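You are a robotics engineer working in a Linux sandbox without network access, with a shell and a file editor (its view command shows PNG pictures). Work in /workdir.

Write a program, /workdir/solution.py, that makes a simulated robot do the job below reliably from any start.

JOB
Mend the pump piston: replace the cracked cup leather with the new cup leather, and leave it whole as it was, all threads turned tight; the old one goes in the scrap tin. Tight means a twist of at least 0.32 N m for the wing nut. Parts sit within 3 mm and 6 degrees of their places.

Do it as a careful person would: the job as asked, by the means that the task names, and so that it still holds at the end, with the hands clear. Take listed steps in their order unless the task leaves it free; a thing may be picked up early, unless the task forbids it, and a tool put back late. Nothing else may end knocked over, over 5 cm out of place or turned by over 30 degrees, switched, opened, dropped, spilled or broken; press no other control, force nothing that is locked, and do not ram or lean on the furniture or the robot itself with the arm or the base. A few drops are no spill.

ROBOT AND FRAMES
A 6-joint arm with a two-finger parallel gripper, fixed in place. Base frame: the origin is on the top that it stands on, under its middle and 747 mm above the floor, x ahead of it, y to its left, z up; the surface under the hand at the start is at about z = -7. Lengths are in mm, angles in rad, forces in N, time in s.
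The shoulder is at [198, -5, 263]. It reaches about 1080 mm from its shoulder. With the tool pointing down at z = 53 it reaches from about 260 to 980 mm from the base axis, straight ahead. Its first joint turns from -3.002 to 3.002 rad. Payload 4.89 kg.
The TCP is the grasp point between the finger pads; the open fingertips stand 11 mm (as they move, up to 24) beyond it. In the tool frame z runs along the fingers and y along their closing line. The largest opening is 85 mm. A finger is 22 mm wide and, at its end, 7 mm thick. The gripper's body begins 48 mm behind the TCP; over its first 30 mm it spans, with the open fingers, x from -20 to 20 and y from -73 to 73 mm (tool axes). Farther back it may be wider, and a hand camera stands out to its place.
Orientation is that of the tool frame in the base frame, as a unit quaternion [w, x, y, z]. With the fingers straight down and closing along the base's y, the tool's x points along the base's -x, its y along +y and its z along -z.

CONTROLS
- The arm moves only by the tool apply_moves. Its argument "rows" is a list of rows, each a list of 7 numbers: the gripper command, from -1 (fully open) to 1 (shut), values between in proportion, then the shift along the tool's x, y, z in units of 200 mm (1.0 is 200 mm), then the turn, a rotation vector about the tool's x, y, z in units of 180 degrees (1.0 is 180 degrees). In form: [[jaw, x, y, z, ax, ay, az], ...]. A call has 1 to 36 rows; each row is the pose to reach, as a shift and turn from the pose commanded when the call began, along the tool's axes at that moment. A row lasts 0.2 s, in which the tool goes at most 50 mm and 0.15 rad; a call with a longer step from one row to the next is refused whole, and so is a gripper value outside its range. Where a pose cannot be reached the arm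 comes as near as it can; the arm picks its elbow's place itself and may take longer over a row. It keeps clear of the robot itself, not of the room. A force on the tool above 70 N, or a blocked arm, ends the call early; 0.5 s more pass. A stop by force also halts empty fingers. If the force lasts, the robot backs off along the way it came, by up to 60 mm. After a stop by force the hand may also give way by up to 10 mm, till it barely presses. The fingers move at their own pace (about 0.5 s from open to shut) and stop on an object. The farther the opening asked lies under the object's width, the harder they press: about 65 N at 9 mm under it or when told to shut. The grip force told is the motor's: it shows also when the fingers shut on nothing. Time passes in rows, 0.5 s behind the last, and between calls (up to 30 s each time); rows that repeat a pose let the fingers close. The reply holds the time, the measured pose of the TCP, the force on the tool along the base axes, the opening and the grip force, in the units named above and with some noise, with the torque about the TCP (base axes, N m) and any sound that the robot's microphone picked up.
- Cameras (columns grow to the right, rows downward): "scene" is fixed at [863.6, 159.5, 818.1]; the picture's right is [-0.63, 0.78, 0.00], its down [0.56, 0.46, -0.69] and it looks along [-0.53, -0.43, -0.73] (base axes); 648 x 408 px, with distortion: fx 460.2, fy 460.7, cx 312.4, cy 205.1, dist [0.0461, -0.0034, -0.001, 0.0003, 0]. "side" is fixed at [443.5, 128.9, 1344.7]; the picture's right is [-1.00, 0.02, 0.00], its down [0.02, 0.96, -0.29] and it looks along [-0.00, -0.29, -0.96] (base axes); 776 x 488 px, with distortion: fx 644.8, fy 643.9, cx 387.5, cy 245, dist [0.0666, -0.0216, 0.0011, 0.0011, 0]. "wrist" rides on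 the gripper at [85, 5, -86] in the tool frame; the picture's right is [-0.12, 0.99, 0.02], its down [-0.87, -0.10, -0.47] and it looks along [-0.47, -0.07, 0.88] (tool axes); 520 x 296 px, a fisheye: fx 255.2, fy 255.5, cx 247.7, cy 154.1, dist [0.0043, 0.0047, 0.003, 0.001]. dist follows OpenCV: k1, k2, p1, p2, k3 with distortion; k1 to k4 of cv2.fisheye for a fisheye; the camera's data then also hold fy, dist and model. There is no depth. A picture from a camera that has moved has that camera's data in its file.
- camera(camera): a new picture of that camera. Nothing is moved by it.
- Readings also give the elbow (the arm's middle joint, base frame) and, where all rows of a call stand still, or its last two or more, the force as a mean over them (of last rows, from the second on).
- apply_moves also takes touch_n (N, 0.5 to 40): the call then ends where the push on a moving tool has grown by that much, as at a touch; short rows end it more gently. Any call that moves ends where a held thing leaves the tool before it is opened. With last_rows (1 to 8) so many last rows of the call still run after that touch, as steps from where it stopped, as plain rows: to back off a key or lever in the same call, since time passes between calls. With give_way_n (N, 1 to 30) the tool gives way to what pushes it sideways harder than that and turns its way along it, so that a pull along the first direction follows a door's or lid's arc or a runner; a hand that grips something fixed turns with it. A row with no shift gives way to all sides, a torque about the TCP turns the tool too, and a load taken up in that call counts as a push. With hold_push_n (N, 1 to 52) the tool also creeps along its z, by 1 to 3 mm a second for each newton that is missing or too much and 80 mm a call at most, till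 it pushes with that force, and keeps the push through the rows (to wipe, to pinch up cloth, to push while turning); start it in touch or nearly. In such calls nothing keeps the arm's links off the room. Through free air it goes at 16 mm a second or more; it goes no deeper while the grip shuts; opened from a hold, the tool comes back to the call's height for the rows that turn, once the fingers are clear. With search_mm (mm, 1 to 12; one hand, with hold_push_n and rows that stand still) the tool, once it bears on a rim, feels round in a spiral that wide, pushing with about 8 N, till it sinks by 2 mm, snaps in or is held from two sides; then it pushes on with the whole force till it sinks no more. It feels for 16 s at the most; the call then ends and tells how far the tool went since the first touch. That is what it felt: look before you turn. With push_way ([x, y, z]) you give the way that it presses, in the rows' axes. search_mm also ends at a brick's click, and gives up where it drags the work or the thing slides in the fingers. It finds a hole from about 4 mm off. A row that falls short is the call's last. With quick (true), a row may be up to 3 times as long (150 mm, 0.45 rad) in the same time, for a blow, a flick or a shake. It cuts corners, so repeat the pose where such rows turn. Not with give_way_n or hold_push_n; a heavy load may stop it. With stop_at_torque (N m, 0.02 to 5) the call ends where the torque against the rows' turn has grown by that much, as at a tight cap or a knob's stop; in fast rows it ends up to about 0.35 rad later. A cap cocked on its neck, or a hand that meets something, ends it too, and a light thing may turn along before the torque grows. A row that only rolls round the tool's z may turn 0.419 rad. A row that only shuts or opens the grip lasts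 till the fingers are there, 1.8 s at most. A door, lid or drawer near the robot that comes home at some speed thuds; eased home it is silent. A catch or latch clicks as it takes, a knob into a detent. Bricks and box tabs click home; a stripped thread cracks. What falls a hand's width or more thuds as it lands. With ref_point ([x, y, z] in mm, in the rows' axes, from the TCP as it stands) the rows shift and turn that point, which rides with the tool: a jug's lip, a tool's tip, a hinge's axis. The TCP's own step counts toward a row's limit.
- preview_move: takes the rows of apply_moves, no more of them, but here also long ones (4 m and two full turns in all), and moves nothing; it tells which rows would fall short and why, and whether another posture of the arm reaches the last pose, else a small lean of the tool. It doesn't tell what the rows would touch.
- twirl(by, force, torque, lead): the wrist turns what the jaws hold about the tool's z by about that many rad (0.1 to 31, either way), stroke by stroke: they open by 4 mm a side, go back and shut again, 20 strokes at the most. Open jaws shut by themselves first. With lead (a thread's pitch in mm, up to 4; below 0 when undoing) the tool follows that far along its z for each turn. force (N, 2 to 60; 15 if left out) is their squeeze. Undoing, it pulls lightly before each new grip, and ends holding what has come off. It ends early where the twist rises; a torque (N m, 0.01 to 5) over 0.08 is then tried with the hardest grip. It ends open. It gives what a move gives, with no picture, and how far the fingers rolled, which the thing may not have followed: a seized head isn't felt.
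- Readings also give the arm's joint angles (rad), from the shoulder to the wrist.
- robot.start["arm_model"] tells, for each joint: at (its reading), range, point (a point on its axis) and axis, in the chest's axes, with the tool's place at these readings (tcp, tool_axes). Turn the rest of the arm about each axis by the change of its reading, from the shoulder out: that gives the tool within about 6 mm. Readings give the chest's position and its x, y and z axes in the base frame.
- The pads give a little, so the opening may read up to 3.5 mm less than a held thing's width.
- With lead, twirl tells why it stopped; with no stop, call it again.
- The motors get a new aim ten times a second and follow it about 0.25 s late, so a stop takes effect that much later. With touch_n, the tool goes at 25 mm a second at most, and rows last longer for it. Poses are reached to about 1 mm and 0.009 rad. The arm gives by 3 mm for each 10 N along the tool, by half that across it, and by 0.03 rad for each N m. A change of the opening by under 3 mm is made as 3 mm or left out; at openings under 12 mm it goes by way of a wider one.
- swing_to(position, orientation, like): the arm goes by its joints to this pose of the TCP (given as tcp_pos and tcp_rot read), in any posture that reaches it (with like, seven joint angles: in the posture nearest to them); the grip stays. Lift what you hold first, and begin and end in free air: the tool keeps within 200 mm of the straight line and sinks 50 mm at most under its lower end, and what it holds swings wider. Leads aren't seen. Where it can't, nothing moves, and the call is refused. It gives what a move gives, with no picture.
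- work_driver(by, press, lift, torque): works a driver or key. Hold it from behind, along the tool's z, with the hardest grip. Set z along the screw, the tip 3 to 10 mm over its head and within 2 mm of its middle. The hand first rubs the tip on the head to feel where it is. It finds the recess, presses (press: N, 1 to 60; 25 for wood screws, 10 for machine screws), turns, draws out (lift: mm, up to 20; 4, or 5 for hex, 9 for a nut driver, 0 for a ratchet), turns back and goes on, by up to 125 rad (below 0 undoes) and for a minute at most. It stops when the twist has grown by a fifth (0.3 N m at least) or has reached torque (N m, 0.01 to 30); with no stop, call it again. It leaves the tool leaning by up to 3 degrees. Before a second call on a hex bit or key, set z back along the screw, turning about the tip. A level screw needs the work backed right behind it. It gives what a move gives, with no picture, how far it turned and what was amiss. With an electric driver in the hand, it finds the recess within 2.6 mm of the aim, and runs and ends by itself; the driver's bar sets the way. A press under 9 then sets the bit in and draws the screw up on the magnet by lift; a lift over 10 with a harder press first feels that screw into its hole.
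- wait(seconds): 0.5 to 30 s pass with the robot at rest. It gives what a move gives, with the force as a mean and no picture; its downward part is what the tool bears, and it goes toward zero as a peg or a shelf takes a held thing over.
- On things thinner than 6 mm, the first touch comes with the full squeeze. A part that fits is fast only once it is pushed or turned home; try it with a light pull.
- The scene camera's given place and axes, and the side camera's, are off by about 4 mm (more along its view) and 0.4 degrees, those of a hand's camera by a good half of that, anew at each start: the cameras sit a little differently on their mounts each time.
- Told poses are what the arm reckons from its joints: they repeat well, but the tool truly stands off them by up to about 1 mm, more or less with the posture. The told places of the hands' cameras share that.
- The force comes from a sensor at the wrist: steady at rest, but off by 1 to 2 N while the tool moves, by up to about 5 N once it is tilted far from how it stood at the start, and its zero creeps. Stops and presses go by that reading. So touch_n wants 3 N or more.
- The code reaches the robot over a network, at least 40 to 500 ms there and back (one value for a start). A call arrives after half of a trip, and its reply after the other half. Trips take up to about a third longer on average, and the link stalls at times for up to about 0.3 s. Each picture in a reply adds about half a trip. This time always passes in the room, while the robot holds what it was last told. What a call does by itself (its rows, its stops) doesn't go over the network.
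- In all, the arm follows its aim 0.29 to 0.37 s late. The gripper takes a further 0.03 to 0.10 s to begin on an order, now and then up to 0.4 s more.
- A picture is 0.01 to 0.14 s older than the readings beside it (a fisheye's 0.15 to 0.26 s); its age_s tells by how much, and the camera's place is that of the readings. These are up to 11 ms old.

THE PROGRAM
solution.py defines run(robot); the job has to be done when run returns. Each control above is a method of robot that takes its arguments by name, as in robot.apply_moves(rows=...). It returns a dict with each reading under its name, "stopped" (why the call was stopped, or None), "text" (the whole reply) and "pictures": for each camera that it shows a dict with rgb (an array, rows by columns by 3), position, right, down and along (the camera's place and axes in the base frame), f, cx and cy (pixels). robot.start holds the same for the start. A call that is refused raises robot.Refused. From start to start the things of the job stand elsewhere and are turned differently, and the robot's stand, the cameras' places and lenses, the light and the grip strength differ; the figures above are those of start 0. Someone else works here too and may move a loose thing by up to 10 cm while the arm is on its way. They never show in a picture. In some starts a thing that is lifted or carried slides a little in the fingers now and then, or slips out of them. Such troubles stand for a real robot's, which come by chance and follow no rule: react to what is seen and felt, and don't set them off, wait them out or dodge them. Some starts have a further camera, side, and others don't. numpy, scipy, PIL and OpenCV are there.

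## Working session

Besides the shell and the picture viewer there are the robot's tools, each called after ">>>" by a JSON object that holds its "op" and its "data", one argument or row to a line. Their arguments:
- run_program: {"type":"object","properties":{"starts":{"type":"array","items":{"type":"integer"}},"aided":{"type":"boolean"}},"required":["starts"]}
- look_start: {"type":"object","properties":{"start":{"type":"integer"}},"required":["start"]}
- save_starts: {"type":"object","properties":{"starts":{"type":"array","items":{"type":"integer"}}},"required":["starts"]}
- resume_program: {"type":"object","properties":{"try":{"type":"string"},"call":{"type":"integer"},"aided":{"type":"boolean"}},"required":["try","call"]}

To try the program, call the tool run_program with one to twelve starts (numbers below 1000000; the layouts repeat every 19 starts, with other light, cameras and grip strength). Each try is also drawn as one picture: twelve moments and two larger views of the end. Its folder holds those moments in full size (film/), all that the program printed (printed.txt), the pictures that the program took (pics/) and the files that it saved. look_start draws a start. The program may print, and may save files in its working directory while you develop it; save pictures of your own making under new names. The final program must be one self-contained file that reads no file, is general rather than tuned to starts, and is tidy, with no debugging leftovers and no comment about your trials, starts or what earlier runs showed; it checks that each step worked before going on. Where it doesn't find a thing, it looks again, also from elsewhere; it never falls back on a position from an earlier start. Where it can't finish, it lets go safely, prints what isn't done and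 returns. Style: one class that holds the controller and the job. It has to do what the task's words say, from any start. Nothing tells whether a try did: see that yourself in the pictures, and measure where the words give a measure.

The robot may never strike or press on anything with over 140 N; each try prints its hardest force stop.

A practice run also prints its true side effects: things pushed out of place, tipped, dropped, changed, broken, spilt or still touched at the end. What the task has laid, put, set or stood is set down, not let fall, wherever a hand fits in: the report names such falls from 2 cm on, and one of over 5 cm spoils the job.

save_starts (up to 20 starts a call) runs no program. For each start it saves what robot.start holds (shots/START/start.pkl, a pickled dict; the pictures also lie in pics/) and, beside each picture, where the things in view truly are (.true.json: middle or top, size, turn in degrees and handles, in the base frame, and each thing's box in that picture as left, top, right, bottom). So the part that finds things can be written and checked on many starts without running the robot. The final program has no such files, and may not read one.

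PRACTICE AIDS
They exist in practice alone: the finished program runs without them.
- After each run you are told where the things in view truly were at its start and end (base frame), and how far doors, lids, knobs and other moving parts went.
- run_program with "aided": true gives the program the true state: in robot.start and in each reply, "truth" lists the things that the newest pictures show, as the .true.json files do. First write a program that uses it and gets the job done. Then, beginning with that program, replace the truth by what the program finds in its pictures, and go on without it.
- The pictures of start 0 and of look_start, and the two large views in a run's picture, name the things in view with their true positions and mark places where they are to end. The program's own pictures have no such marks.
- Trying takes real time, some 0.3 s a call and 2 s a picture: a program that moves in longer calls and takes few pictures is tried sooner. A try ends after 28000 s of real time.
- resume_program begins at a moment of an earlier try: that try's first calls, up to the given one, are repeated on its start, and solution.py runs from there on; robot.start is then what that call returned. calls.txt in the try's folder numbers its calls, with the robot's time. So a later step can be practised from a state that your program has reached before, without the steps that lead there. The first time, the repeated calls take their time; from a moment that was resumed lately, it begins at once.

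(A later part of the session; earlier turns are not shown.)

```bash
cd /workdir && wc -l dev/vis.py dev/job.py dev/wrap.py && cat dev/vis.py
```

```text
  429 dev/vis.py
  707 dev/job.py
   59 dev/wrap.py
 1195 total
"""Mend the pump piston: strip the rod, swap the cup leather, build it up again and tighten the wing nut.

Lengths are in mm, angles in rad, forces in N.  Things are found by laying models of them over the edges in the
hand camera's pictures; heights, seats and the nut's twist are felt.
"""
from types import SimpleNamespace as Bag

import cv2
import numpy as np
from scipy.spatial import ConvexHull
from scipy.spatial.transform import Rotation

UP = np.array([0., 0., 1.])
ROD_TOP = 160.
PITCH = 1.5
TIGHT, TWIST = .32, .55  # N m: what counts as tight, and what the nut is given
ROLL_LIMIT = 2.75  # of the wrist's last joint
GIVE = .35  # mm that the arm yields for each newton along the tool
# Sizes at scale 1.  seat: height of the part's foot over the bench when it is on the rod; tips: height of the
# fingertips over its foot in the grip; squeeze: how far the opening asked lies under its width.
PARTS = {
    'old leather': Bag(seat=89., radius=28., height=16., tips=5., squeeze=11., soft=True),
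    'new leather': Bag(seat=89., radius=28., height=16., tips=5., squeeze=11., soft=True),
    'spreader': Bag(seat=92.5, radius=23.5, height=26., tips=15., squeeze=10., soft=False),
    'valve cage': Bag(seat=118.5, radius=19., height=30., tips=7., squeeze=10., soft=False),
    'wing nut': Bag(seat=148.5, radius=24., height=26., tips=8., squeeze=12., soft=False),
}


# ---------------------------------------------------------------- poses

def rot(vector):
    return Rotation.from_rotvec(vector).as_matrix()


def pose(p, R=np.eye(3), s=1.):
    """A frame at p with the axes R, for a model of scale s."""
    return Bag(p=np.array(p, float), R=R, s=s)


def compose(frame, local):
    return pose(frame.p + frame.R @ local.p, frame.R @ local.R, local.s)


def relative(frame, other):
    return pose((other.p - frame.p) @ frame.R, frame.R.T @ other.R, other.s)


def place(at, points):
    return at.p + at.s * np.asarray(points) @ at.R.T


def heading(vector):
    return np.arctan2(vector[1], vector[0])


def tilt(at):
    return np.arccos(np.clip(at.R[2, 2], -1, 1))


def tool_pose(stop):
    """The tool's pose at a stop: x, y, z, yaw, and lean about the closing line from fingers straight down."""
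    return pose(stop[:3], rot(stop[3] * UP) @ rot([0, np.pi + stop[4], 0]))


def moved(stop, up=0., turn=0.):
    return stop + [0, 0, up, turn, 0]


def bearing(point):
    """The angle of the arm's first joint with the tool upright over a point."""
    x, y = point[0] - 60, point[1]
    return np.arctan2(y, x) - np.arcsin(min(1, 133.3 / np.hypot(x, y)))


def reach_of_tips(width):
    """How far the fingertips stand beyond the TCP at an opening."""
    return np.sqrt(57.1 ** 2 - (width / 2 - 4.9) ** 2) - 32.3


# ---------------------------------------------------------------- models

def ring(bore, radius, low, high, lit=(0, 0), taper=0.):
    """An upright tube.  Each row of its edges holds a point, the edge's direction and its lighter side (0: either).

    lit tells whether the top face is known to be lighter than what lies inside it, and than what lies outside it.
    taper is how much both radii shrink for each mm down from the top.
    """
    def at_height(r, z):
        return r - taper * (high - z)

    def edge(r, a, z, way, side=0):
        return (at_height(r, z) * np.cos(a), at_height(r, z) * np.sin(a), z, *way, side)

    def holds(q):
        r, z = np.hypot(q[..., 0], q[..., 1]), q[..., 2]
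        return (r > at_height(bore, z) + .1) & (r < at_height(radius, z) - .1) & (z > low + .1) & (z < high - .1)

    def flanks(eye):
        spread = np.arccos(min(1., radius / np.hypot(*eye[:2])))
        return [edge(radius, heading(eye) + way * spread, z, UP)
                for way in (-1, 1) for z in np.arange(low + 2, high - 1, 3.) if spread]

    edges = [edge(r, a, z, (-np.sin(a), np.cos(a), 0), side * (z == high))
             for r, side in ((bore, lit[0]), (radius, -lit[1])) if r
             for a in np.linspace(0, 2 * np.pi, int(14 + 1.5 * r), endpoint=False) for z in (low, high)]
    return Bag(edges=np.array(edges), holds=holds, flanks=flanks)


def prism(face, sweep):
    """A convex face swept along a vector, in the same form as a ring."""
    near = np.array(face, float)
    far = near + sweep
    edges = []
    for a, b in [*zip(near, np.roll(near, 1, 0)), *zip(far, np.roll(far, 1, 0)), *zip(near, far)]:
        length = np.linalg.norm(b - a)
        edges += [(*p, *(b - a) / length, 0) for p in np.linspace(a, b, int(1.5 * np.sqrt(length)) + 2)[1:-1]]
    planes = np.unique(ConvexHull(np.vstack([near, far])).equations.round(6), axis=0)
    return Bag(edges=np.array(edges), holds=lambda q: (q @ planes[:, :3].T + planes[:, 3] < -.1).all(-1),
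               flanks=lambda eye: [])


def slab(length, width, low, high):
    return prism([(i * length / 2, j * width / 2, low) for i, j in ((1, 1), (-1, 1), (-1, -1), (1, -1))],
                 (high - low) * UP)


def part_shape(name, z=0.):
    """A part of the piston with its foot at height z."""
    if name == 'wing nut':
        wing = (8, 0), (24, 14.5), (24, 26), (17, 26), (8, 13)
        return [ring(5.4, 10.4, z, z + 13.4),
                *(prism([(side * x, -3, z + h) for x, h in wing], (0, 6, 0)) for side in (-1, 1))]
    part = PARTS[name]
    if part.soft:
        return [ring(5.5, 25.8, z, z + 4), ring(25.8, part.radius, z, z + 16.3, [name == 'new leather'] * 2, .09)]
    bore, height = (5.4, 25.) if name == 'spreader' else (6.6, 30.)
    return [ring(bore, part.radius, z, z + height, (1, 0))]


def jig_shape(names=()):
    """The jig with its rod and piston plate, and these parts on the rod."""
    shape = [slab(149, 98.5, 0, 12), slab(48, 39, 12, 57), ring(0, 24, 79, 89), ring(0, 4.5, 89, ROD_TOP)]
    return shape + [solid for name in names for solid in part_shape(name, PARTS[name].seat)]


def hidden(shape, points, eye):
    """Which points the shape hides from the eye, all in the shape's frame."""
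    rays = eye - points
    rays /= np.linalg.norm(rays, axis=1, keepdims=True)
    along = points[:, None] + rays[:, None] * np.r_[.6, 1.2, 2:30:1.5, 30:170:4.][:, None]
    return np.any([solid.holds(along).any(1) for solid in shape], axis=0)


def outline(view, shape, at):
    """The edges of a shape that the camera sees, in the shape's frame."""
    eye = (view.pos - at.p) @ at.R / at.s
    edges = np.vstack([solid.edges for solid in shape] + [edge for solid in shape for edge in solid.flanks(eye)])
    return edges[~hidden(shape, edges[:, :3], eye)]


# ---------------------------------------------------------------- pictures

def make_view(picture):
    return Bag(rgb=picture['rgb'].astype(np.float32), pos=np.array(picture['position'], float),
               axes=np.array([picture['right'], picture['down'], picture['along']], float),
               f=np.array([picture['f'], picture.get('fy', picture['f'])]), c=np.array([picture['cx'], picture['cy']]),
               dist=np.array(picture.get('dist', np.zeros(5))), fisheye=picture.get('model') == 'fisheye',
               clear=np.ones(picture['rgb'].shape[:2], np.float32), slopes={})


def remount(view, change):
    """The view with its camera shifted and turned on the hand."""
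    shift, turn = view.tool.R @ change[:3], rot(view.tool.R @ change[3:])
    return Bag(**{**vars(view), 'pos': view.pos + shift, 'axes': view.axes @ turn.T})


def project(view, points):
    x, y, z = np.moveaxis((points - view.pos) @ view.axes.T, -1, 0)
    if view.fisheye:
        r = np.hypot(x, y) + 1e-9
        angle = np.arctan2(r, z)
        gain = angle * np.polyval([*view.dist[3::-1], 1], np.minimum(angle ** 2, 2.5)) / r
        return np.stack([x * gain, y * gain], -1) * view.f + view.c
    k1, k2, p1, p2, k3 = view.dist
    x, y = x / np.maximum(z, 1e-3), y / np.maximum(z, 1e-3)
    r2 = np.minimum(x * x + y * y, 1.2)
    gain = np.polyval([k3, k2, k1, 1], r2)
    return np.stack([x * gain + 2 * p1 * x * y + p2 * (r2 + 2 * x * x),
                     y * gain + 2 * p2 * x * y + p1 * (r2 + 2 * y * y)], -1) * view.f + view.c


def sample(image, pixels):
    return cv2.remap(image, np.clip(pixels, -9, 9999).astype(np.float32), None, cv2.INTER_LINEAR)


def slopes(view, blur):
    """Colour gradients along columns and rows, in units of the picture's own grain."""
    if blur not in view.slopes:
        colours = view.rgb @ np.float32([[.58, .58, .58], [1.1, -1.1, 0], [.6, .6, -1.2]]).T
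        smooth = cv2.GaussianBlur(colours, (0, 0), blur)
        gx, gy = cv2.Scharr(smooth, -1, 1, 0), cv2.Scharr(smooth, -1, 0, 1)
        grain = np.sqrt(np.percentile((gx ** 2 + gy ** 2).sum(-1), 40))
        view.slopes[blur] = gx / grain, gy / grain
    return view.slopes[blur]


def edge_pixels(view, edges, at, shifts=0.):
    """Where edge points lie in the picture, and the normals of the edges there."""
    points = place(at, edges[:, :3]) + shifts
    pixels = project(view, points)
    along = project(view, points + .3 * edges[:, 3:6] @ at.R.T) - pixels
    return pixels, along[..., ::-1] * [-1, 1] / (np.linalg.norm(along, axis=-1, keepdims=True) + 1e-9)


def edge_power(view, pixels, normals, sides, blur):
    """The squared gradient across the edges, and how well (-1 to 1) the picture bears these edges out."""
    gx, gy = (sample(g, pixels) for g in slopes(view, blur))
    rise = gx * normals[..., :1] + gy * normals[..., 1:]
    across, total = (rise ** 2).sum(-1), (gx ** 2 + gy ** 2).sum(-1)
    return across, (2 * across - total) / (total + 8) * sample(view.clear, pixels) * (rise[..., 0] * sides >= 0)


def match(views, shape, at, shifts=np.zeros((1, 3)), blur=.7, most=400):
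    """How well the shape agrees with the pictures at each shift from a pose."""
    total, weight = 0., 0.
    for view in views:
        edges = outline(view, shape, at)
        edges = edges[np.unique(np.linspace(0, len(edges) - 1, most).astype(int))]
        pixels, normals = edge_pixels(view, edges, at, shifts[:, None])
        total += edge_power(view, pixels, normals, edges[:, 6], blur)[1].mean(1)
        weight += sample(view.clear, pixels).mean(1)
    return total / np.maximum(weight, .6)


def evidence(views, shape, at):
    """Grows with each edge of the shape that the pictures show, and falls with each that they lack."""
    return sum((match([view], shape, at)[0] - .2) * len(outline(view, shape, at)) for view in views)


def grid(radius, step):
    a = np.arange(-(radius // step), radius // step + 1) * step
    shifts = np.stack(np.meshgrid(a, a, [0.]), -1).reshape(-1, 3)
    return shifts[np.linalg.norm(shifts, axis=1) <= radius]


def nearest_edges(view, shape, at, reach):
    """The shape's edge points, each with the picture's edge next to it, its normal and a weight."""
    edges = outline(view, shape, at)
    pixels, normals = edge_pixels(view, edges, at)
    steps = np.arange(-reach - 1, reach + 1.1, .5)
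    lines = pixels[:, None] + steps[:, None] * normals[:, None]
    power, agree = edge_power(view, lines, normals[:, None], edges[:, 6:], .7)
    power = cv2.blur(np.sqrt(power), (3, 1))
    before, here, after = power[:, :-2], power[:, 1:-1], power[:, 2:]
    merit = ((here > before) & (here >= after)) * agree[:, 1:-1].clip(0) * np.exp(-(steps[1:-1] / reach) ** 2)
    best = np.arange(len(edges)), merit.argmax(1)
    bend = np.maximum(2 * here - before - after, 1e-6)
    offset = steps[1:-1][best[1]] + .25 * ((after - before) / bend)[best].clip(-1, 1)
    return edges[:, :3], pixels + offset[:, None] * normals, normals, merit[best]


def fit(views, shape, start, slack, frame=np.eye(3), mount_slack=(0,) * 6, reaches=(4, 3, 2, 1.5, 1.5)):
    """Draws a shape onto the edges in the pictures.

    slack tells how far the pose may be off: shifts and turns about the frame's axes, then the scale.  mount_slack
    tells the same of the camera on the hand.  The result is a pose with its score and the change of the mount.
    """
    slack = np.r_[slack, mount_slack]
    free = np.diag(slack)[slack > 0]

    def state(x):
        d = x @ free
        return (pose(start.p + frame @ d[:3], rot(frame @ d[3:6]) @ start.R, start.s + d[6]),
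                [remount(view, d[7:]) for view in views])

    def misses(x):
        at, seen = state(x)
        return np.concatenate([((project(view, place(at, points)) - goals) * normals).sum(1)
                               for view, (points, goals, normals, _) in zip(seen, edges)])

    x = np.zeros(len(free))
    for reach in reaches:
        found, seen = state(x)
        edges = [nearest_edges(view, shape, found, reach) for view in seen]
        merit, miss = np.concatenate([edge[3] for edge in edges]), misses(x)
        slope = np.stack([misses(x + .01 * unit) - miss for unit in np.eye(len(x))], 1) / .01
        step = np.zeros(len(x))
        for _ in range(5):
            weighted = slope.T * merit / (1 + (2 * (miss + slope @ step) / reach) ** 2) ** 2
            step = -np.linalg.solve(weighted @ slope + np.eye(len(x)), weighted @ miss + x)
        x += step
    found, seen = state(x)
    found.score, found.mount = match(seen, shape, found)[0], (x @ free)[7:]
    return found


def mask_hull(view, corners, margin=3):
    hull = cv2.convexHull(np.clip(project(view, corners), -2000, 2000).astype(np.int32))
    cv2.fillConvexPoly(view.clear, hull, 0)
    cv2.polylines(view.clear, [hull], True, 0, 2 * margin)


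def hand_view(picture, tool, width, mount):
    """A picture of the hand's camera, with the fingers masked out."""
    view = make_view(picture)
    view.tool = tool
    view = remount(view, mount)
    tip, half = reach_of_tips(width), width / 2
    fingers = [(11, [(half, tip), (half + 8, tip), (half + 13, tip - 40), (half, tip - 40)]),
               (16, [(half + 2, tip - 38), (half + 22, tip - 38), (half + 36, tip - 60), (75, -60), (8, -60)])]
    for depth, section in fingers:
        for side in (-1, 1):
            mask_hull(view, place(tool, [(x, side * y, z) for x in (-depth, depth) for y, z in section]), 2)
    mask_hull(view, place(tool, [(x, y, -46) for x in (-22, 22) for y in (-40, 40)]))
    if view.fisheye:
        rows, columns = np.indices(view.clear.shape)
        view.clear[np.hypot(columns - view.c[0], rows - view.c[1]) > .5 * view.clear.shape[1]] = 0
    return view


# ---------------------------------------------------------------- the bench from above

def top_view(views, centre, radius, step):
    """The pictures laid flat on the level plane through a point, as logarithms of colour ratios and of brightness."""
    a = np.arange(-radius, radius + 1., step)
    cells = np.stack(np.meshgrid(a, a, [0.]), -1)[:, :, 0] + centre
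    rgb, count = 0., 0.
    for view in views:
        pixels = project(view, cells)
        seen = sample(view.clear, pixels) > .99
        rgb, count = rgb + sample(cv2.blur(view.rgb, (3, 3)), pixels) * seen[..., None], count + seen
    r, g, b = np.moveaxis(np.log(rgb / np.maximum(count, 1)[..., None] + 6), -1, 0)
    return Bag(cells=cells, step=step, seen=count > 0, red=r - g, yellow=g - b, light=(r + g + b) / 3,
               warmth=r - g + .4 * (g - b))


def distance(top, point):
    return np.linalg.norm(top.cells[..., :2] - point[:2], axis=-1)


def peaks(top, values, count, apart):
    """The indices of the highest values that lie so far apart."""
    values, found = values.copy(), []
    for _ in range(count):
        found.append(np.unravel_index(values.argmax(), values.shape))
        values[distance(top, top.cells[found[-1]]) < apart] = -np.inf
    return found


PATCH_YAWS = np.arange(0, np.pi, np.pi / 18)


def patch_scores(top, inside, outside, length, width):
    """For each yaw and cell, how much it looks like the middle of a rectangle of one colour on another."""
    a = np.arange(-(120 // top.step), 120 // top.step + 1) * top.step
    x, y = np.meshgrid(a, a)

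    def mean(values, band):
        kernel = np.float32(band / band.sum())
        return (cv2.filter2D(np.float32(values * top.seen), -1, kernel, borderType=cv2.BORDER_CONSTANT)
                / np.maximum(cv2.filter2D(np.float32(top.seen), -1, kernel, borderType=cv2.BORDER_CONSTANT), .5))

    scores = []
    for yaw in PATCH_YAWS:
        out = np.maximum(abs(x * np.cos(yaw) + y * np.sin(yaw)) - length / 2,
                         abs(y * np.cos(yaw) - x * np.sin(yaw)) - width / 2)
        scores.append(mean(inside, (out > -30) & (out < -2)) * mean(outside, (out > 2) & (out < 24)) ** 2)
    return np.array(scores)


def best_patches(top, scores, count):
    return [Bag(p=top.cells[i], R=rot(PATCH_YAWS[scores[:, i[0], i[1]].argmax()] * UP), score=scores.max(0)[i])
            for i in peaks(top, scores.max(0), count, 120)]


def green_plates(groups, centre, radius, step, count):
    """The likeliest places of the jig's green plate on the wooden bench, from groups of pictures."""
    scores = 0.
    for views in groups:
        top = top_view(views, centre, radius, step)
        white = top.seen & (top.light >= np.percentile(top.light[top.seen], 85))
        red, yellow = top.red - .7 * np.median(top.red[white]), top.yellow - .5 * np.median(top.yellow[white])
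        green = np.clip((-.05 - red) / .2, 0, 1) * np.clip((yellow + .12) / .1, 0, 1)
        wood = np.clip((red + .06) / .1, 0, 1) * np.clip((red + yellow) / .1, 0, 1)
        scores += patch_scores(top, green, wood, 146, 98) ** 2
    return best_patches(top, scores * (abs(distance(top, np.zeros(2)) - 575) < 325), count)


def rest_poses(name, bench, scale, tumbled):
    """The ways in which a part can lie with its middle over a point of the bench."""
    part = PARTS[name]
    tilts = [0., .26] if part.soft else [0.]
    if tumbled:
        tilts += [np.pi] if part.soft else [np.pi / 2, np.pi]
    poses = []
    for angle in tilts:
        count = 12 if name == 'wing nut' else 1 if angle in (0, np.pi) else 8
        for yaw in np.linspace(0, np.pi * (1 + part.soft), count, endpoint=False):
            at = pose(bench, rot(yaw * UP) @ rot([angle, 0, 0]), scale)
            points = place(at, np.vstack([solid.edges[:, :3] for solid in part_shape(name)]))
            at.p += bench - [*place(at, part.height / 2 * UP)[:2], points[:, 2].min()]
            poses.append(at)
    return poses


def scan(views, shape, poses, radius, step, count, plane=np.eye(3)):
    """The best few of these poses, each shifted in a plane to where it agrees most with the pictures."""
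    shifts, found = grid(radius, step) @ plane.T, []
    nearest = min(np.linalg.norm(view.pos - poses[0].p) for view in views)
    blur = float(np.clip(round(.6 * step * views[0].f[0] / nearest * 2) / 2, .7, 2))
    for at in poses:
        scores = match(views, shape, at, shifts, blur, 100)
        found.append(Bag(**vars(pose(at.p + shifts[scores.argmax()], at.R, at.s)), score=scores.max()))
    return sorted(found, key=lambda at: -at.score)[:count]


def small_things(views, centre, radius):
    """Places on a level plane where edges run all ways, as they do round a small part and not in the wood's grain."""
    total, weight = 0., 0.
    for view in views:
        top = top_view([view], centre, radius, 2.5)
        inner = cv2.erode(np.float32(top.seen), np.ones((5, 5)))
        colours = cv2.GaussianBlur(np.float32(np.dstack([top.light, 3 * top.red, 2 * top.yellow])), (0, 0), .8)
        gx, gy = cv2.Sobel(colours, -1, 1, 0), cv2.Sobel(colours, -1, 0, 1)
        xx, xy, yy = (gx * gx).sum(-1), (gx * gy).sum(-1), (gy * gy).sum(-1)
        xx, xy, yy = (cv2.GaussianBlur(v * inner / (xx + yy + .25), (0, 0), 6) for v in (xx, xy, yy))
        total, weight = total + xx + yy - np.hypot(xx - yy, 2 * xy), weight + cv2.GaussianBlur(inner, (0, 0), 6)
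    return top, total / np.maximum(weight, .6)
```

```bash
cd /workdir && sed -n 1,330p dev/job.py
```

```text
class PistonJob:
    """The arm's controller and the job.  A step that does not work raises RuntimeError and is tried afresh."""

    def __init__(self, robot):
        self.robot = robot
        self.reading = robot.start
        self.told = self.tool()
        self.aim = np.array([*self.told.p, heading(self.told.R[:, 1]) - np.pi / 2, 0.])
        self.width = 85.
        self.mount = np.zeros(6)
        self.jig = self.tin = self.held = self.room = self.colours = None
        self.survey = []
        self.stack = ['old leather', 'spreader', 'valve cage', 'wing nut']
        self.lying = {}
        self.blocked = []

    # ------------------------------------------------------------ moving

    def tool(self):
        w, x, y, z = self.reading['tcp_rot']
        return pose(self.reading['tcp_pos'], Rotation.from_quat([x, y, z, w]).as_matrix())

    def push(self):
        """The upward force on the tool."""
        return self.reading.get('mean force', self.reading['force'])[2]

    def twist(self):
        return self.reading['wrist_torque'][2]

    def go(self, *stops, width=None, rest=0, pace=36., **limits):
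        """Moves through the stops, or sets the opening where one is a plain number.  Tells whether a limit ended it."""
        self.width = self.width if width is None else width
        here, path = self.aim, []
        for stop in stops:
            if np.isscalar(stop):
                self.width = stop
                path.append((here, stop))
                continue
            shift, turn = np.linalg.norm((stop - here)[:3]), np.linalg.norm((stop - here)[3:])
            rolls = shift < .4 * turn and stop[4] == here[4] == 0
            count = max(1, int(np.ceil(max(shift / pace, turn / (.395 if rolls else .135)))))
            first = 0 if rolls and not path else 1
            path += [(row, self.width) for row in np.linspace(here, stop, count + 1)[first:]]
            here = stop
        path += [(here, self.width)] * rest
        while path:
            count = next((i for i, (row, _) in enumerate(path[:36]) if abs(row[3] - self.aim[3]) > np.pi + 1e-6), 36)
            if self.send(path[:count], limits):
                return True
            path = path[count:]
        return False

    def send(self, path, limits):
        rows = []
        for stop, width in path:
            step = relative(self.told, tool_pose(stop))
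            turn = Rotation.from_matrix(step.R).as_rotvec()
            if np.linalg.norm(turn) > 3 and turn[2] * (stop[3] - self.aim[3]) > 0:
                turn = -turn
            rows.append([float(v) for v in (np.clip(1 - width / 42.5, -1, 1), *step.p / 200, *turn / np.pi)])
        self.reading = self.robot.apply_moves(rows=rows, **limits)
        why, tool = self.reading['stopped'], self.tool()
        short = not why and np.linalg.norm(tool.p - path[-1][0][:3]) > 6 + GIVE * np.linalg.norm(self.reading['force'])
        if not why and not short:
            self.aim = path[-1][0]
            self.told = tool_pose(self.aim)
            return False
        ends = [self.aim] + [stop for stop, _ in path]
        line = np.vstack([np.linspace(a, b, 200) for a, b in zip(ends, ends[1:])])
        turned = (line[:, 3] + np.pi / 2 - heading(tool.R[:, 1]) + np.pi) % (2 * np.pi) - np.pi
        self.aim = line[np.argmin(np.linalg.norm(line[:, :3] - tool.p, axis=1) + 50 * abs(turned))]
        self.told = tool_pose(self.aim)
        if "row's line" not in (why or ''):
            self.aim[:3], self.told = tool.p, tool
        if short or 'asked' not in why:
            raise RuntimeError(why or 'the arm fell short')
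        return True

    def wrist_zero(self, point):
        """The hand's yaw over a point at which the wrist's last joint is in the middle of its range."""
        turned = (bearing(point) - bearing(self.aim) + np.pi) % (2 * np.pi) - np.pi
        return self.aim[3] + self.reading['joint angles'][-1] + turned

    def clearance(self, points):
        """How far points lie from the leaflets, the robot's stand and the bench's edge."""
        cells = (np.atleast_2d(points)[:, :2] - self.room.cells[0, 0, :2]) / self.room.step
        columns, rows = np.clip(cells.round().astype(int), 0, len(self.room.cells) - 1).T
        return self.room.clearance[rows, columns]

    def best_yaw(self, point, base=None, every=np.pi / 6, limit=ROLL_LIMIT):
        """The yaw, of those that lie whole steps from a base, that keeps the hand and its camera clearest."""
        zero, base = self.wrist_zero(point), self.aim[3] if base is None else base
        yaws = base + every * (np.arange(-12, 13) + round((zero - base) / every))

        def cost(yaw):
            body = place(tool_pose([*point[:2], 0, yaw, 0]),
                         [(115, -25, 0), (115, 25, 0), (70, 0, 0), (0, -75, 0), (0, 75, 0), (-55, 0, 0)])
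            gaps = self.clearance(body)
            if np.linalg.norm((point - self.jig.p)[:2]) > 20:
                gaps = np.minimum(gaps, np.linalg.norm((body - self.jig.p)[:, :2], axis=1) - 45)
            return (np.clip(45 - gaps, 0, None) ** 2).sum() + 10 * abs(yaw - self.aim[3]) + 5 * (yaw - zero) ** 2
        return min(yaws[abs(yaws - zero) <= limit], key=cost)

    def travel(self, goal, width=None):
        """Goes up, across and down to a stop, over the top of the jig where the way leads near it."""
        way = np.linspace(self.aim[:2], goal[:2], 20)
        far = np.linalg.norm(way[-1] - way[0]) > 25
        height = max(self.aim[2], goal[2])
        if far or abs(goal[3] - self.aim[3]) > .4:
            near_jig = np.linalg.norm(way - self.jig.p[:2], axis=1).min() < 165
            tight = near_jig or self.clearance(way).min() < 110
            height = max(height, self.level(ROD_TOP) + 52 if tight else self.jig.p[2] + 85)
        stops = [moved(self.aim, height - self.aim[2]), moved(goal, height - goal[2]), goal]
        self.go(*stops, width=width, rest=1)

    def rise(self, height):
        """Goes straight up to a height, if it is lower, and sets the hand upright."""
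        lifted = moved(self.aim, max(0., height - self.aim[2]))
        self.go(lifted, lifted * [1, 1, 1, 1, 0], rest=1)

    def level(self, height):
        """The z of a height of the jig's model."""
        return self.jig.p[2] + self.jig.s * height

    def over_rod(self, z, yaw=None):
        return np.array([*self.jig.p[:2], z, self.aim[3] if yaw is None else yaw, 0.])

    # ------------------------------------------------------------ looking

    def look(self):
        picture = self.robot.camera(camera='wrist')['pictures']['wrist']
        return hand_view(picture, self.tool(), self.reading['gripper_width'], self.mount)

    def look_round(self, count, step):
        """Pictures from where the hand is, with a roll of the wrist between them."""
        zero, span = self.wrist_zero(self.aim), step * (count - 1)
        way = 1 if self.aim[3] < zero else -1
        first = zero + way * np.clip(way * (self.aim[3] - zero), -ROLL_LIMIT, ROLL_LIMIT - span)
        views = []
        for yaw in first + way * step * np.arange(count):
            if abs(yaw - self.aim[3]) > .01:
                self.go(moved(self.aim, turn=yaw - self.aim[3]), rest=1)
            views.append(self.look())
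        return views

    def jig_in(self, views, guess, radius):
        """The whole piston on its jig, fitted to pictures from on high."""
        shape = jig_shape(self.stack)
        poses = [pose([*guess.p[:2], -5.], rot(turn * UP) @ guess.R, .97) for turn in (-.16, -.08, 0, .08, .16)]
        start = scan(views, shape, poses, radius, 3., 1)[0]
        return fit(views, shape, start, [3, 3, 6, 0, 0, .1, .03], mount_slack=[2, 2, 0, .005, .005, 0])

    def find_jig(self):
        """Goes over the likeliest places in the fixed cameras' pictures, then along the bench, till the jig shows."""
        groups = [[make_view(picture)] for picture in self.robot.start['pictures'].values()]
        places = [guess.p for guess in green_plates(groups, 6 * UP, 900, 6., 2)]
        places += [rot((heading(places[0]) + a) * UP) @ [520., 0, 0] for a in (0, -.6, .6, -1.2, 1.2)]
        self.rise(400.)
        for spot in places:
            for _ in range(2):
                arc = np.linspace([np.hypot(*self.aim[:2]), heading(self.aim), self.aim[3]],
                                  [np.hypot(*spot[:2]), heading(spot), self.wrist_zero(spot) - 2.7], 5)[1:]
                self.go(*[np.array([r * np.cos(a), r * np.sin(a), 400., yaw, 0]) for r, a, yaw in arc], rest=1)
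                self.survey = self.look_round(4, np.pi / 2)
                guess = green_plates([self.survey], np.array([*spot[:2], 6.]), 350, 4., 1)[0]
                jig = self.jig_in(self.survey, guess, 18)
                log('jig', guess.score, jig)
                if jig.score < .35:
                    break
                if np.linalg.norm((jig.p - spot)[:2]) < 60:
                    self.jig = jig
                    return
                spot = jig.p
        raise RuntimeError('the jig was not found')

    def measure_jig(self):
        """Finds the rod from close by and, as it is seen from all sides, how the camera sits on the hand."""
        shape = jig_shape(self.stack[:-1])
        self.go(self.over_rod(400.), self.over_rod(self.level(ROD_TOP) + 55, self.aim[3] + .7), rest=1)
        close = self.look_round(4, np.pi / 2)
        start = scan(close, shape, [self.jig], 6, 1., 1)[0]
        for _ in range(2):
            jig = fit(self.survey + close, shape, start, [3, 3, 4, 0, 0, .1, .02], mount_slack=[3, 3, 0, .005, .005, 0],
                      reaches=(6, 5, 4, 3, 2, 1.5, 1.5))
            turned = relative(jig, self.nut_in([remount(view, jig.mount) for view in close], jig))
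            if abs(turned.R[0, 0]) > .995:
                shape = jig_shape(self.stack)
            start = jig
        score = match([remount(view, jig.mount) for view in close], shape, jig)[0]
        log('measured', jig, jig.mount, score)
        if score < .35:
            raise RuntimeError('the jig is not where it was seen')
        self.jig = jig
        self.shift_mount(jig.mount)

    def shift_mount(self, change):
        self.mount = self.mount + change
        self.survey = [remount(view, change) for view in self.survey]

    def nut_in(self, views, jig):
        """The wing nut's pose on the rod."""
        shape = part_shape('wing nut')
        lifts = np.outer(np.arange(-2., 14), UP)
        poses = []
        for yaw in np.arange(0, np.pi, np.pi / 36):
            at = pose(place(jig, PARTS['wing nut'].seat * UP), rot(yaw * UP), jig.s)
            scores = match(views, shape, at, lifts, 1.)
            poses.append((scores.max(), pose(at.p + lifts[scores.argmax()], at.R, at.s)))
        return fit(views, shape, max(poses, key=lambda item: item[0])[1], [.5, .5, 1, 0, 0, .1, 0], reaches=(2, 1.5, 1.5))

    def coolness(self, top):
        """0 where the top view has the bench's colour, 1 where it is grey."""
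        return np.clip((self.colours.wood - top.warmth) / max(self.colours.wood - self.colours.grey, .15), 0, 1)

    def tin_in(self, views, centre, radius):
        top = top_view(views, np.array([*centre[:2], self.jig.p[2] + 22]), radius + 100, 4.)
        cool = self.coolness(top)
        allowed = (distance(top, self.jig.p) > 100) & (distance(top, centre) < radius)
        return best_patches(top, patch_scores(top, cool, 1 - cool, 143, 123) * allowed, 1)[0]

    def map_bench(self):
        """Takes the bench's colour, the tin's place and the clearance from tall things out of the survey."""
        top = top_view(self.survey, self.jig.p + 10 * UP, 520, 5.)
        around = top.seen & (abs(distance(top, self.jig.p) - 160) < 60)
        x, y, _ = np.moveaxis(abs((top.cells - self.jig.p) @ self.jig.R), -1, 0)
        self.colours = Bag(wood=np.median(top.warmth[around]),
                           grey=np.median(top.warmth[(abs(x - 58) < 8) & (y < 40)]) + .1)
        self.tin = self.tin_in(self.survey, self.jig.p, 430)
        log('tin', self.tin)
        low = (distance(top, self.jig.p) < 100) | (distance(top, self.tin.p) < 105)
        tall = cv2.morphologyEx(np.uint8((self.coolness(top) > .6) & top.seen), cv2.MORPH_OPEN, np.ones((3, 3)))
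        _, labels, sizes, _ = cv2.connectedComponentsWithStats(tall * ~low)
        free = cv2.morphologyEx(np.uint8((labels == 0) | (sizes[labels, 4] < 150)), cv2.MORPH_OPEN, np.ones((15, 15)))
        labels = cv2.connectedComponents(free)[1]
        bench = np.uint8(labels == labels[len(labels) // 2, len(labels) // 2])
        top.clearance = cv2.distanceTransform(bench, cv2.DIST_L2, 5) * top.step
        self.room = top

    def take_stock(self):
        self.find_jig()
        self.measure_jig()
        self.map_bench()
        self.lying['new leather'] = pose(self.likely_places(self.survey, 'new leather', self.jig.p, 460, False)[0])

    def track_jig(self, views, names):
        """The jig's pose with these parts on its rod, looked for farther off if it has left its place."""
        shape, slack = jig_shape(names), [3, 3, 0, 0, 0, .1, 0]
        turns = [pose(self.jig.p, rot(a * UP) @ self.jig.R, self.jig.s) for a in np.arange(-16, 16) * np.pi / 32]
        jig = fit(views, shape, scan(views, shape, turns[14:19], 8, 1.5, 1)[0], slack, reaches=(3, 2, 1.5, 1.5))
        if match(views, shape[:1], jig)[0] < .35:
            rough = scan(views, shape[:1], turns, 130, 6., 3)
            jig = max([jig] + [fit(views, shape, at, slack) for at in scan(views, shape, rough, 8, 1.5, 3)],
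                      key=lambda at: at.score)
        return jig

    def see_jig(self, name):
        """Looks at the jig from two sides with the hand empty, and notes whether a part is the top one on the rod."""
        below = [other for other in self.stack if other != name]
        for height in (55, 55, 200, 55):
            self.travel(self.over_rod(self.level(ROD_TOP) + height, self.best_yaw(self.jig.p)), width=85.)
            views = self.look_round(2, np.pi)
            jig = self.track_jig(views, below)
            if name == 'wing nut':
                part = self.nut_in(views, jig)
                there = part.score > .33
            else:
                part = self.track_jig(views, below + [name])
                there = evidence(views, jig_shape(below + [name]), part) > evidence(views, jig_shape(below), jig)
                jig = part if there else jig
            log('see jig', name, there, jig, part.score, evidence(views, jig_shape(below + [name]), jig), evidence(views, jig_shape(below), jig), jig.p - self.jig.p)
            if jig.score > .3:
                settled = np.linalg.norm(jig.p - self.jig.p) < 10 and height < 100
                self.jig, self.stack = jig, below + [name] * bool(there)
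                if settled:
                    return part
        raise RuntimeError('the jig is not to be seen')

    def part_in(self, views, name, centre, radius, tumbled=False):
        """The best fit of a part that lies near a point of the bench."""
        shape, soft = part_shape(name), PARTS[name].soft
        levels = (0, 5, 10) if soft or tumbled else (0,)
        poses = [at for z in levels
                 for at in rest_poses(name, np.array([*centre[:2], self.jig.p[2] + z]), self.jig.s, tumbled)]
        rough = scan(views, shape, poses, radius, 2.5, 6)
        slack = [3, 3, 3, .1, .1, .1, 0] if soft or tumbled else [3, 3, 1, 0, 0, .2, 0]
        return max((fit(views, shape, at, slack) for at in scan(views, shape, rough, 3, 1., 4)), key=lambda at: at.score)

    def likely_places(self, views, name, centre, radius, tumbled):
        """Where a part may lie, the likeliest place first."""
        top, busy = small_things(views, np.array([*centre[:2], self.jig.p[2] + 15]), radius)
        busy *= self.clearance(top.cells.reshape(-1, 3)).reshape(busy.shape) > 10
        busy *= abs(distance(top, np.zeros(2)) - 600) < 340
        for other, at in self.lying.items():
            busy *= (distance(top, at.p) > 25) | (other == name)
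        shape, found = part_shape(name), []
        for index in peaks(top, busy * (distance(top, self.jig.p) > 35), int(radius / 20), 35):
            spot = np.array([*top.cells[index][:2], self.jig.p[2]])
            poses = [at for z in (0, 9) for at in rest_poses(name, spot + z * UP, self.jig.s, tumbled)
                     if not 0 < tilt(at) < 1]
            found += scan(views, shape, poses, 30, 2.5, 1)
        found.sort(key=lambda at: -at.score)
        return [at.p for i, at in enumerate(found) if all(np.linalg.norm(at.p - other.p) > 40 for other in found[:i])]

    def see_part(self, name, spot, tumbled=False):
        """Looks at a place from close by; gives the part's pose, or None if it is not there."""
        for _ in range(3):
            crowded = np.linalg.norm((spot - self.jig.p)[:2]) < 160 or self.clearance(spot)[0] < 60
            height = self.level(ROD_TOP) + 45 if crowded else self.jig.p[2] + 95
            self.travel(np.array([*spot[:2], height, self.best_yaw(spot), 0]), width=85.)
            at = self.part_in(self.look_round(2, .75 * np.pi), name, spot, 30, tumbled)
            log('see part', name, at)
            if at.score < .42:
                return None
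            if np.linalg.norm((at.p - spot)[:2]) < 20:
                return at
            spot = at.p
        return None

    def find_part(self, name):
        """Looks where a part was last seen, then round there from on high, then over the whole bench."""
        last = self.lying[name].p if name in self.lying else self.jig.p
        at = self.see_part(name, last) if name in self.lying else None
        for centre, height, radius in ((last, 260, 220), (self.jig.p, 400, 480)):
            if at is None:
                self.travel(np.array([*centre[:2], height, self.best_yaw(centre), 0]), width=85.)
                views = self.look_round(4, np.pi / 2)
                for spot in self.likely_places(views, name, centre, radius, True)[:3]:
                    at = at or self.see_part(name, spot, True)
```

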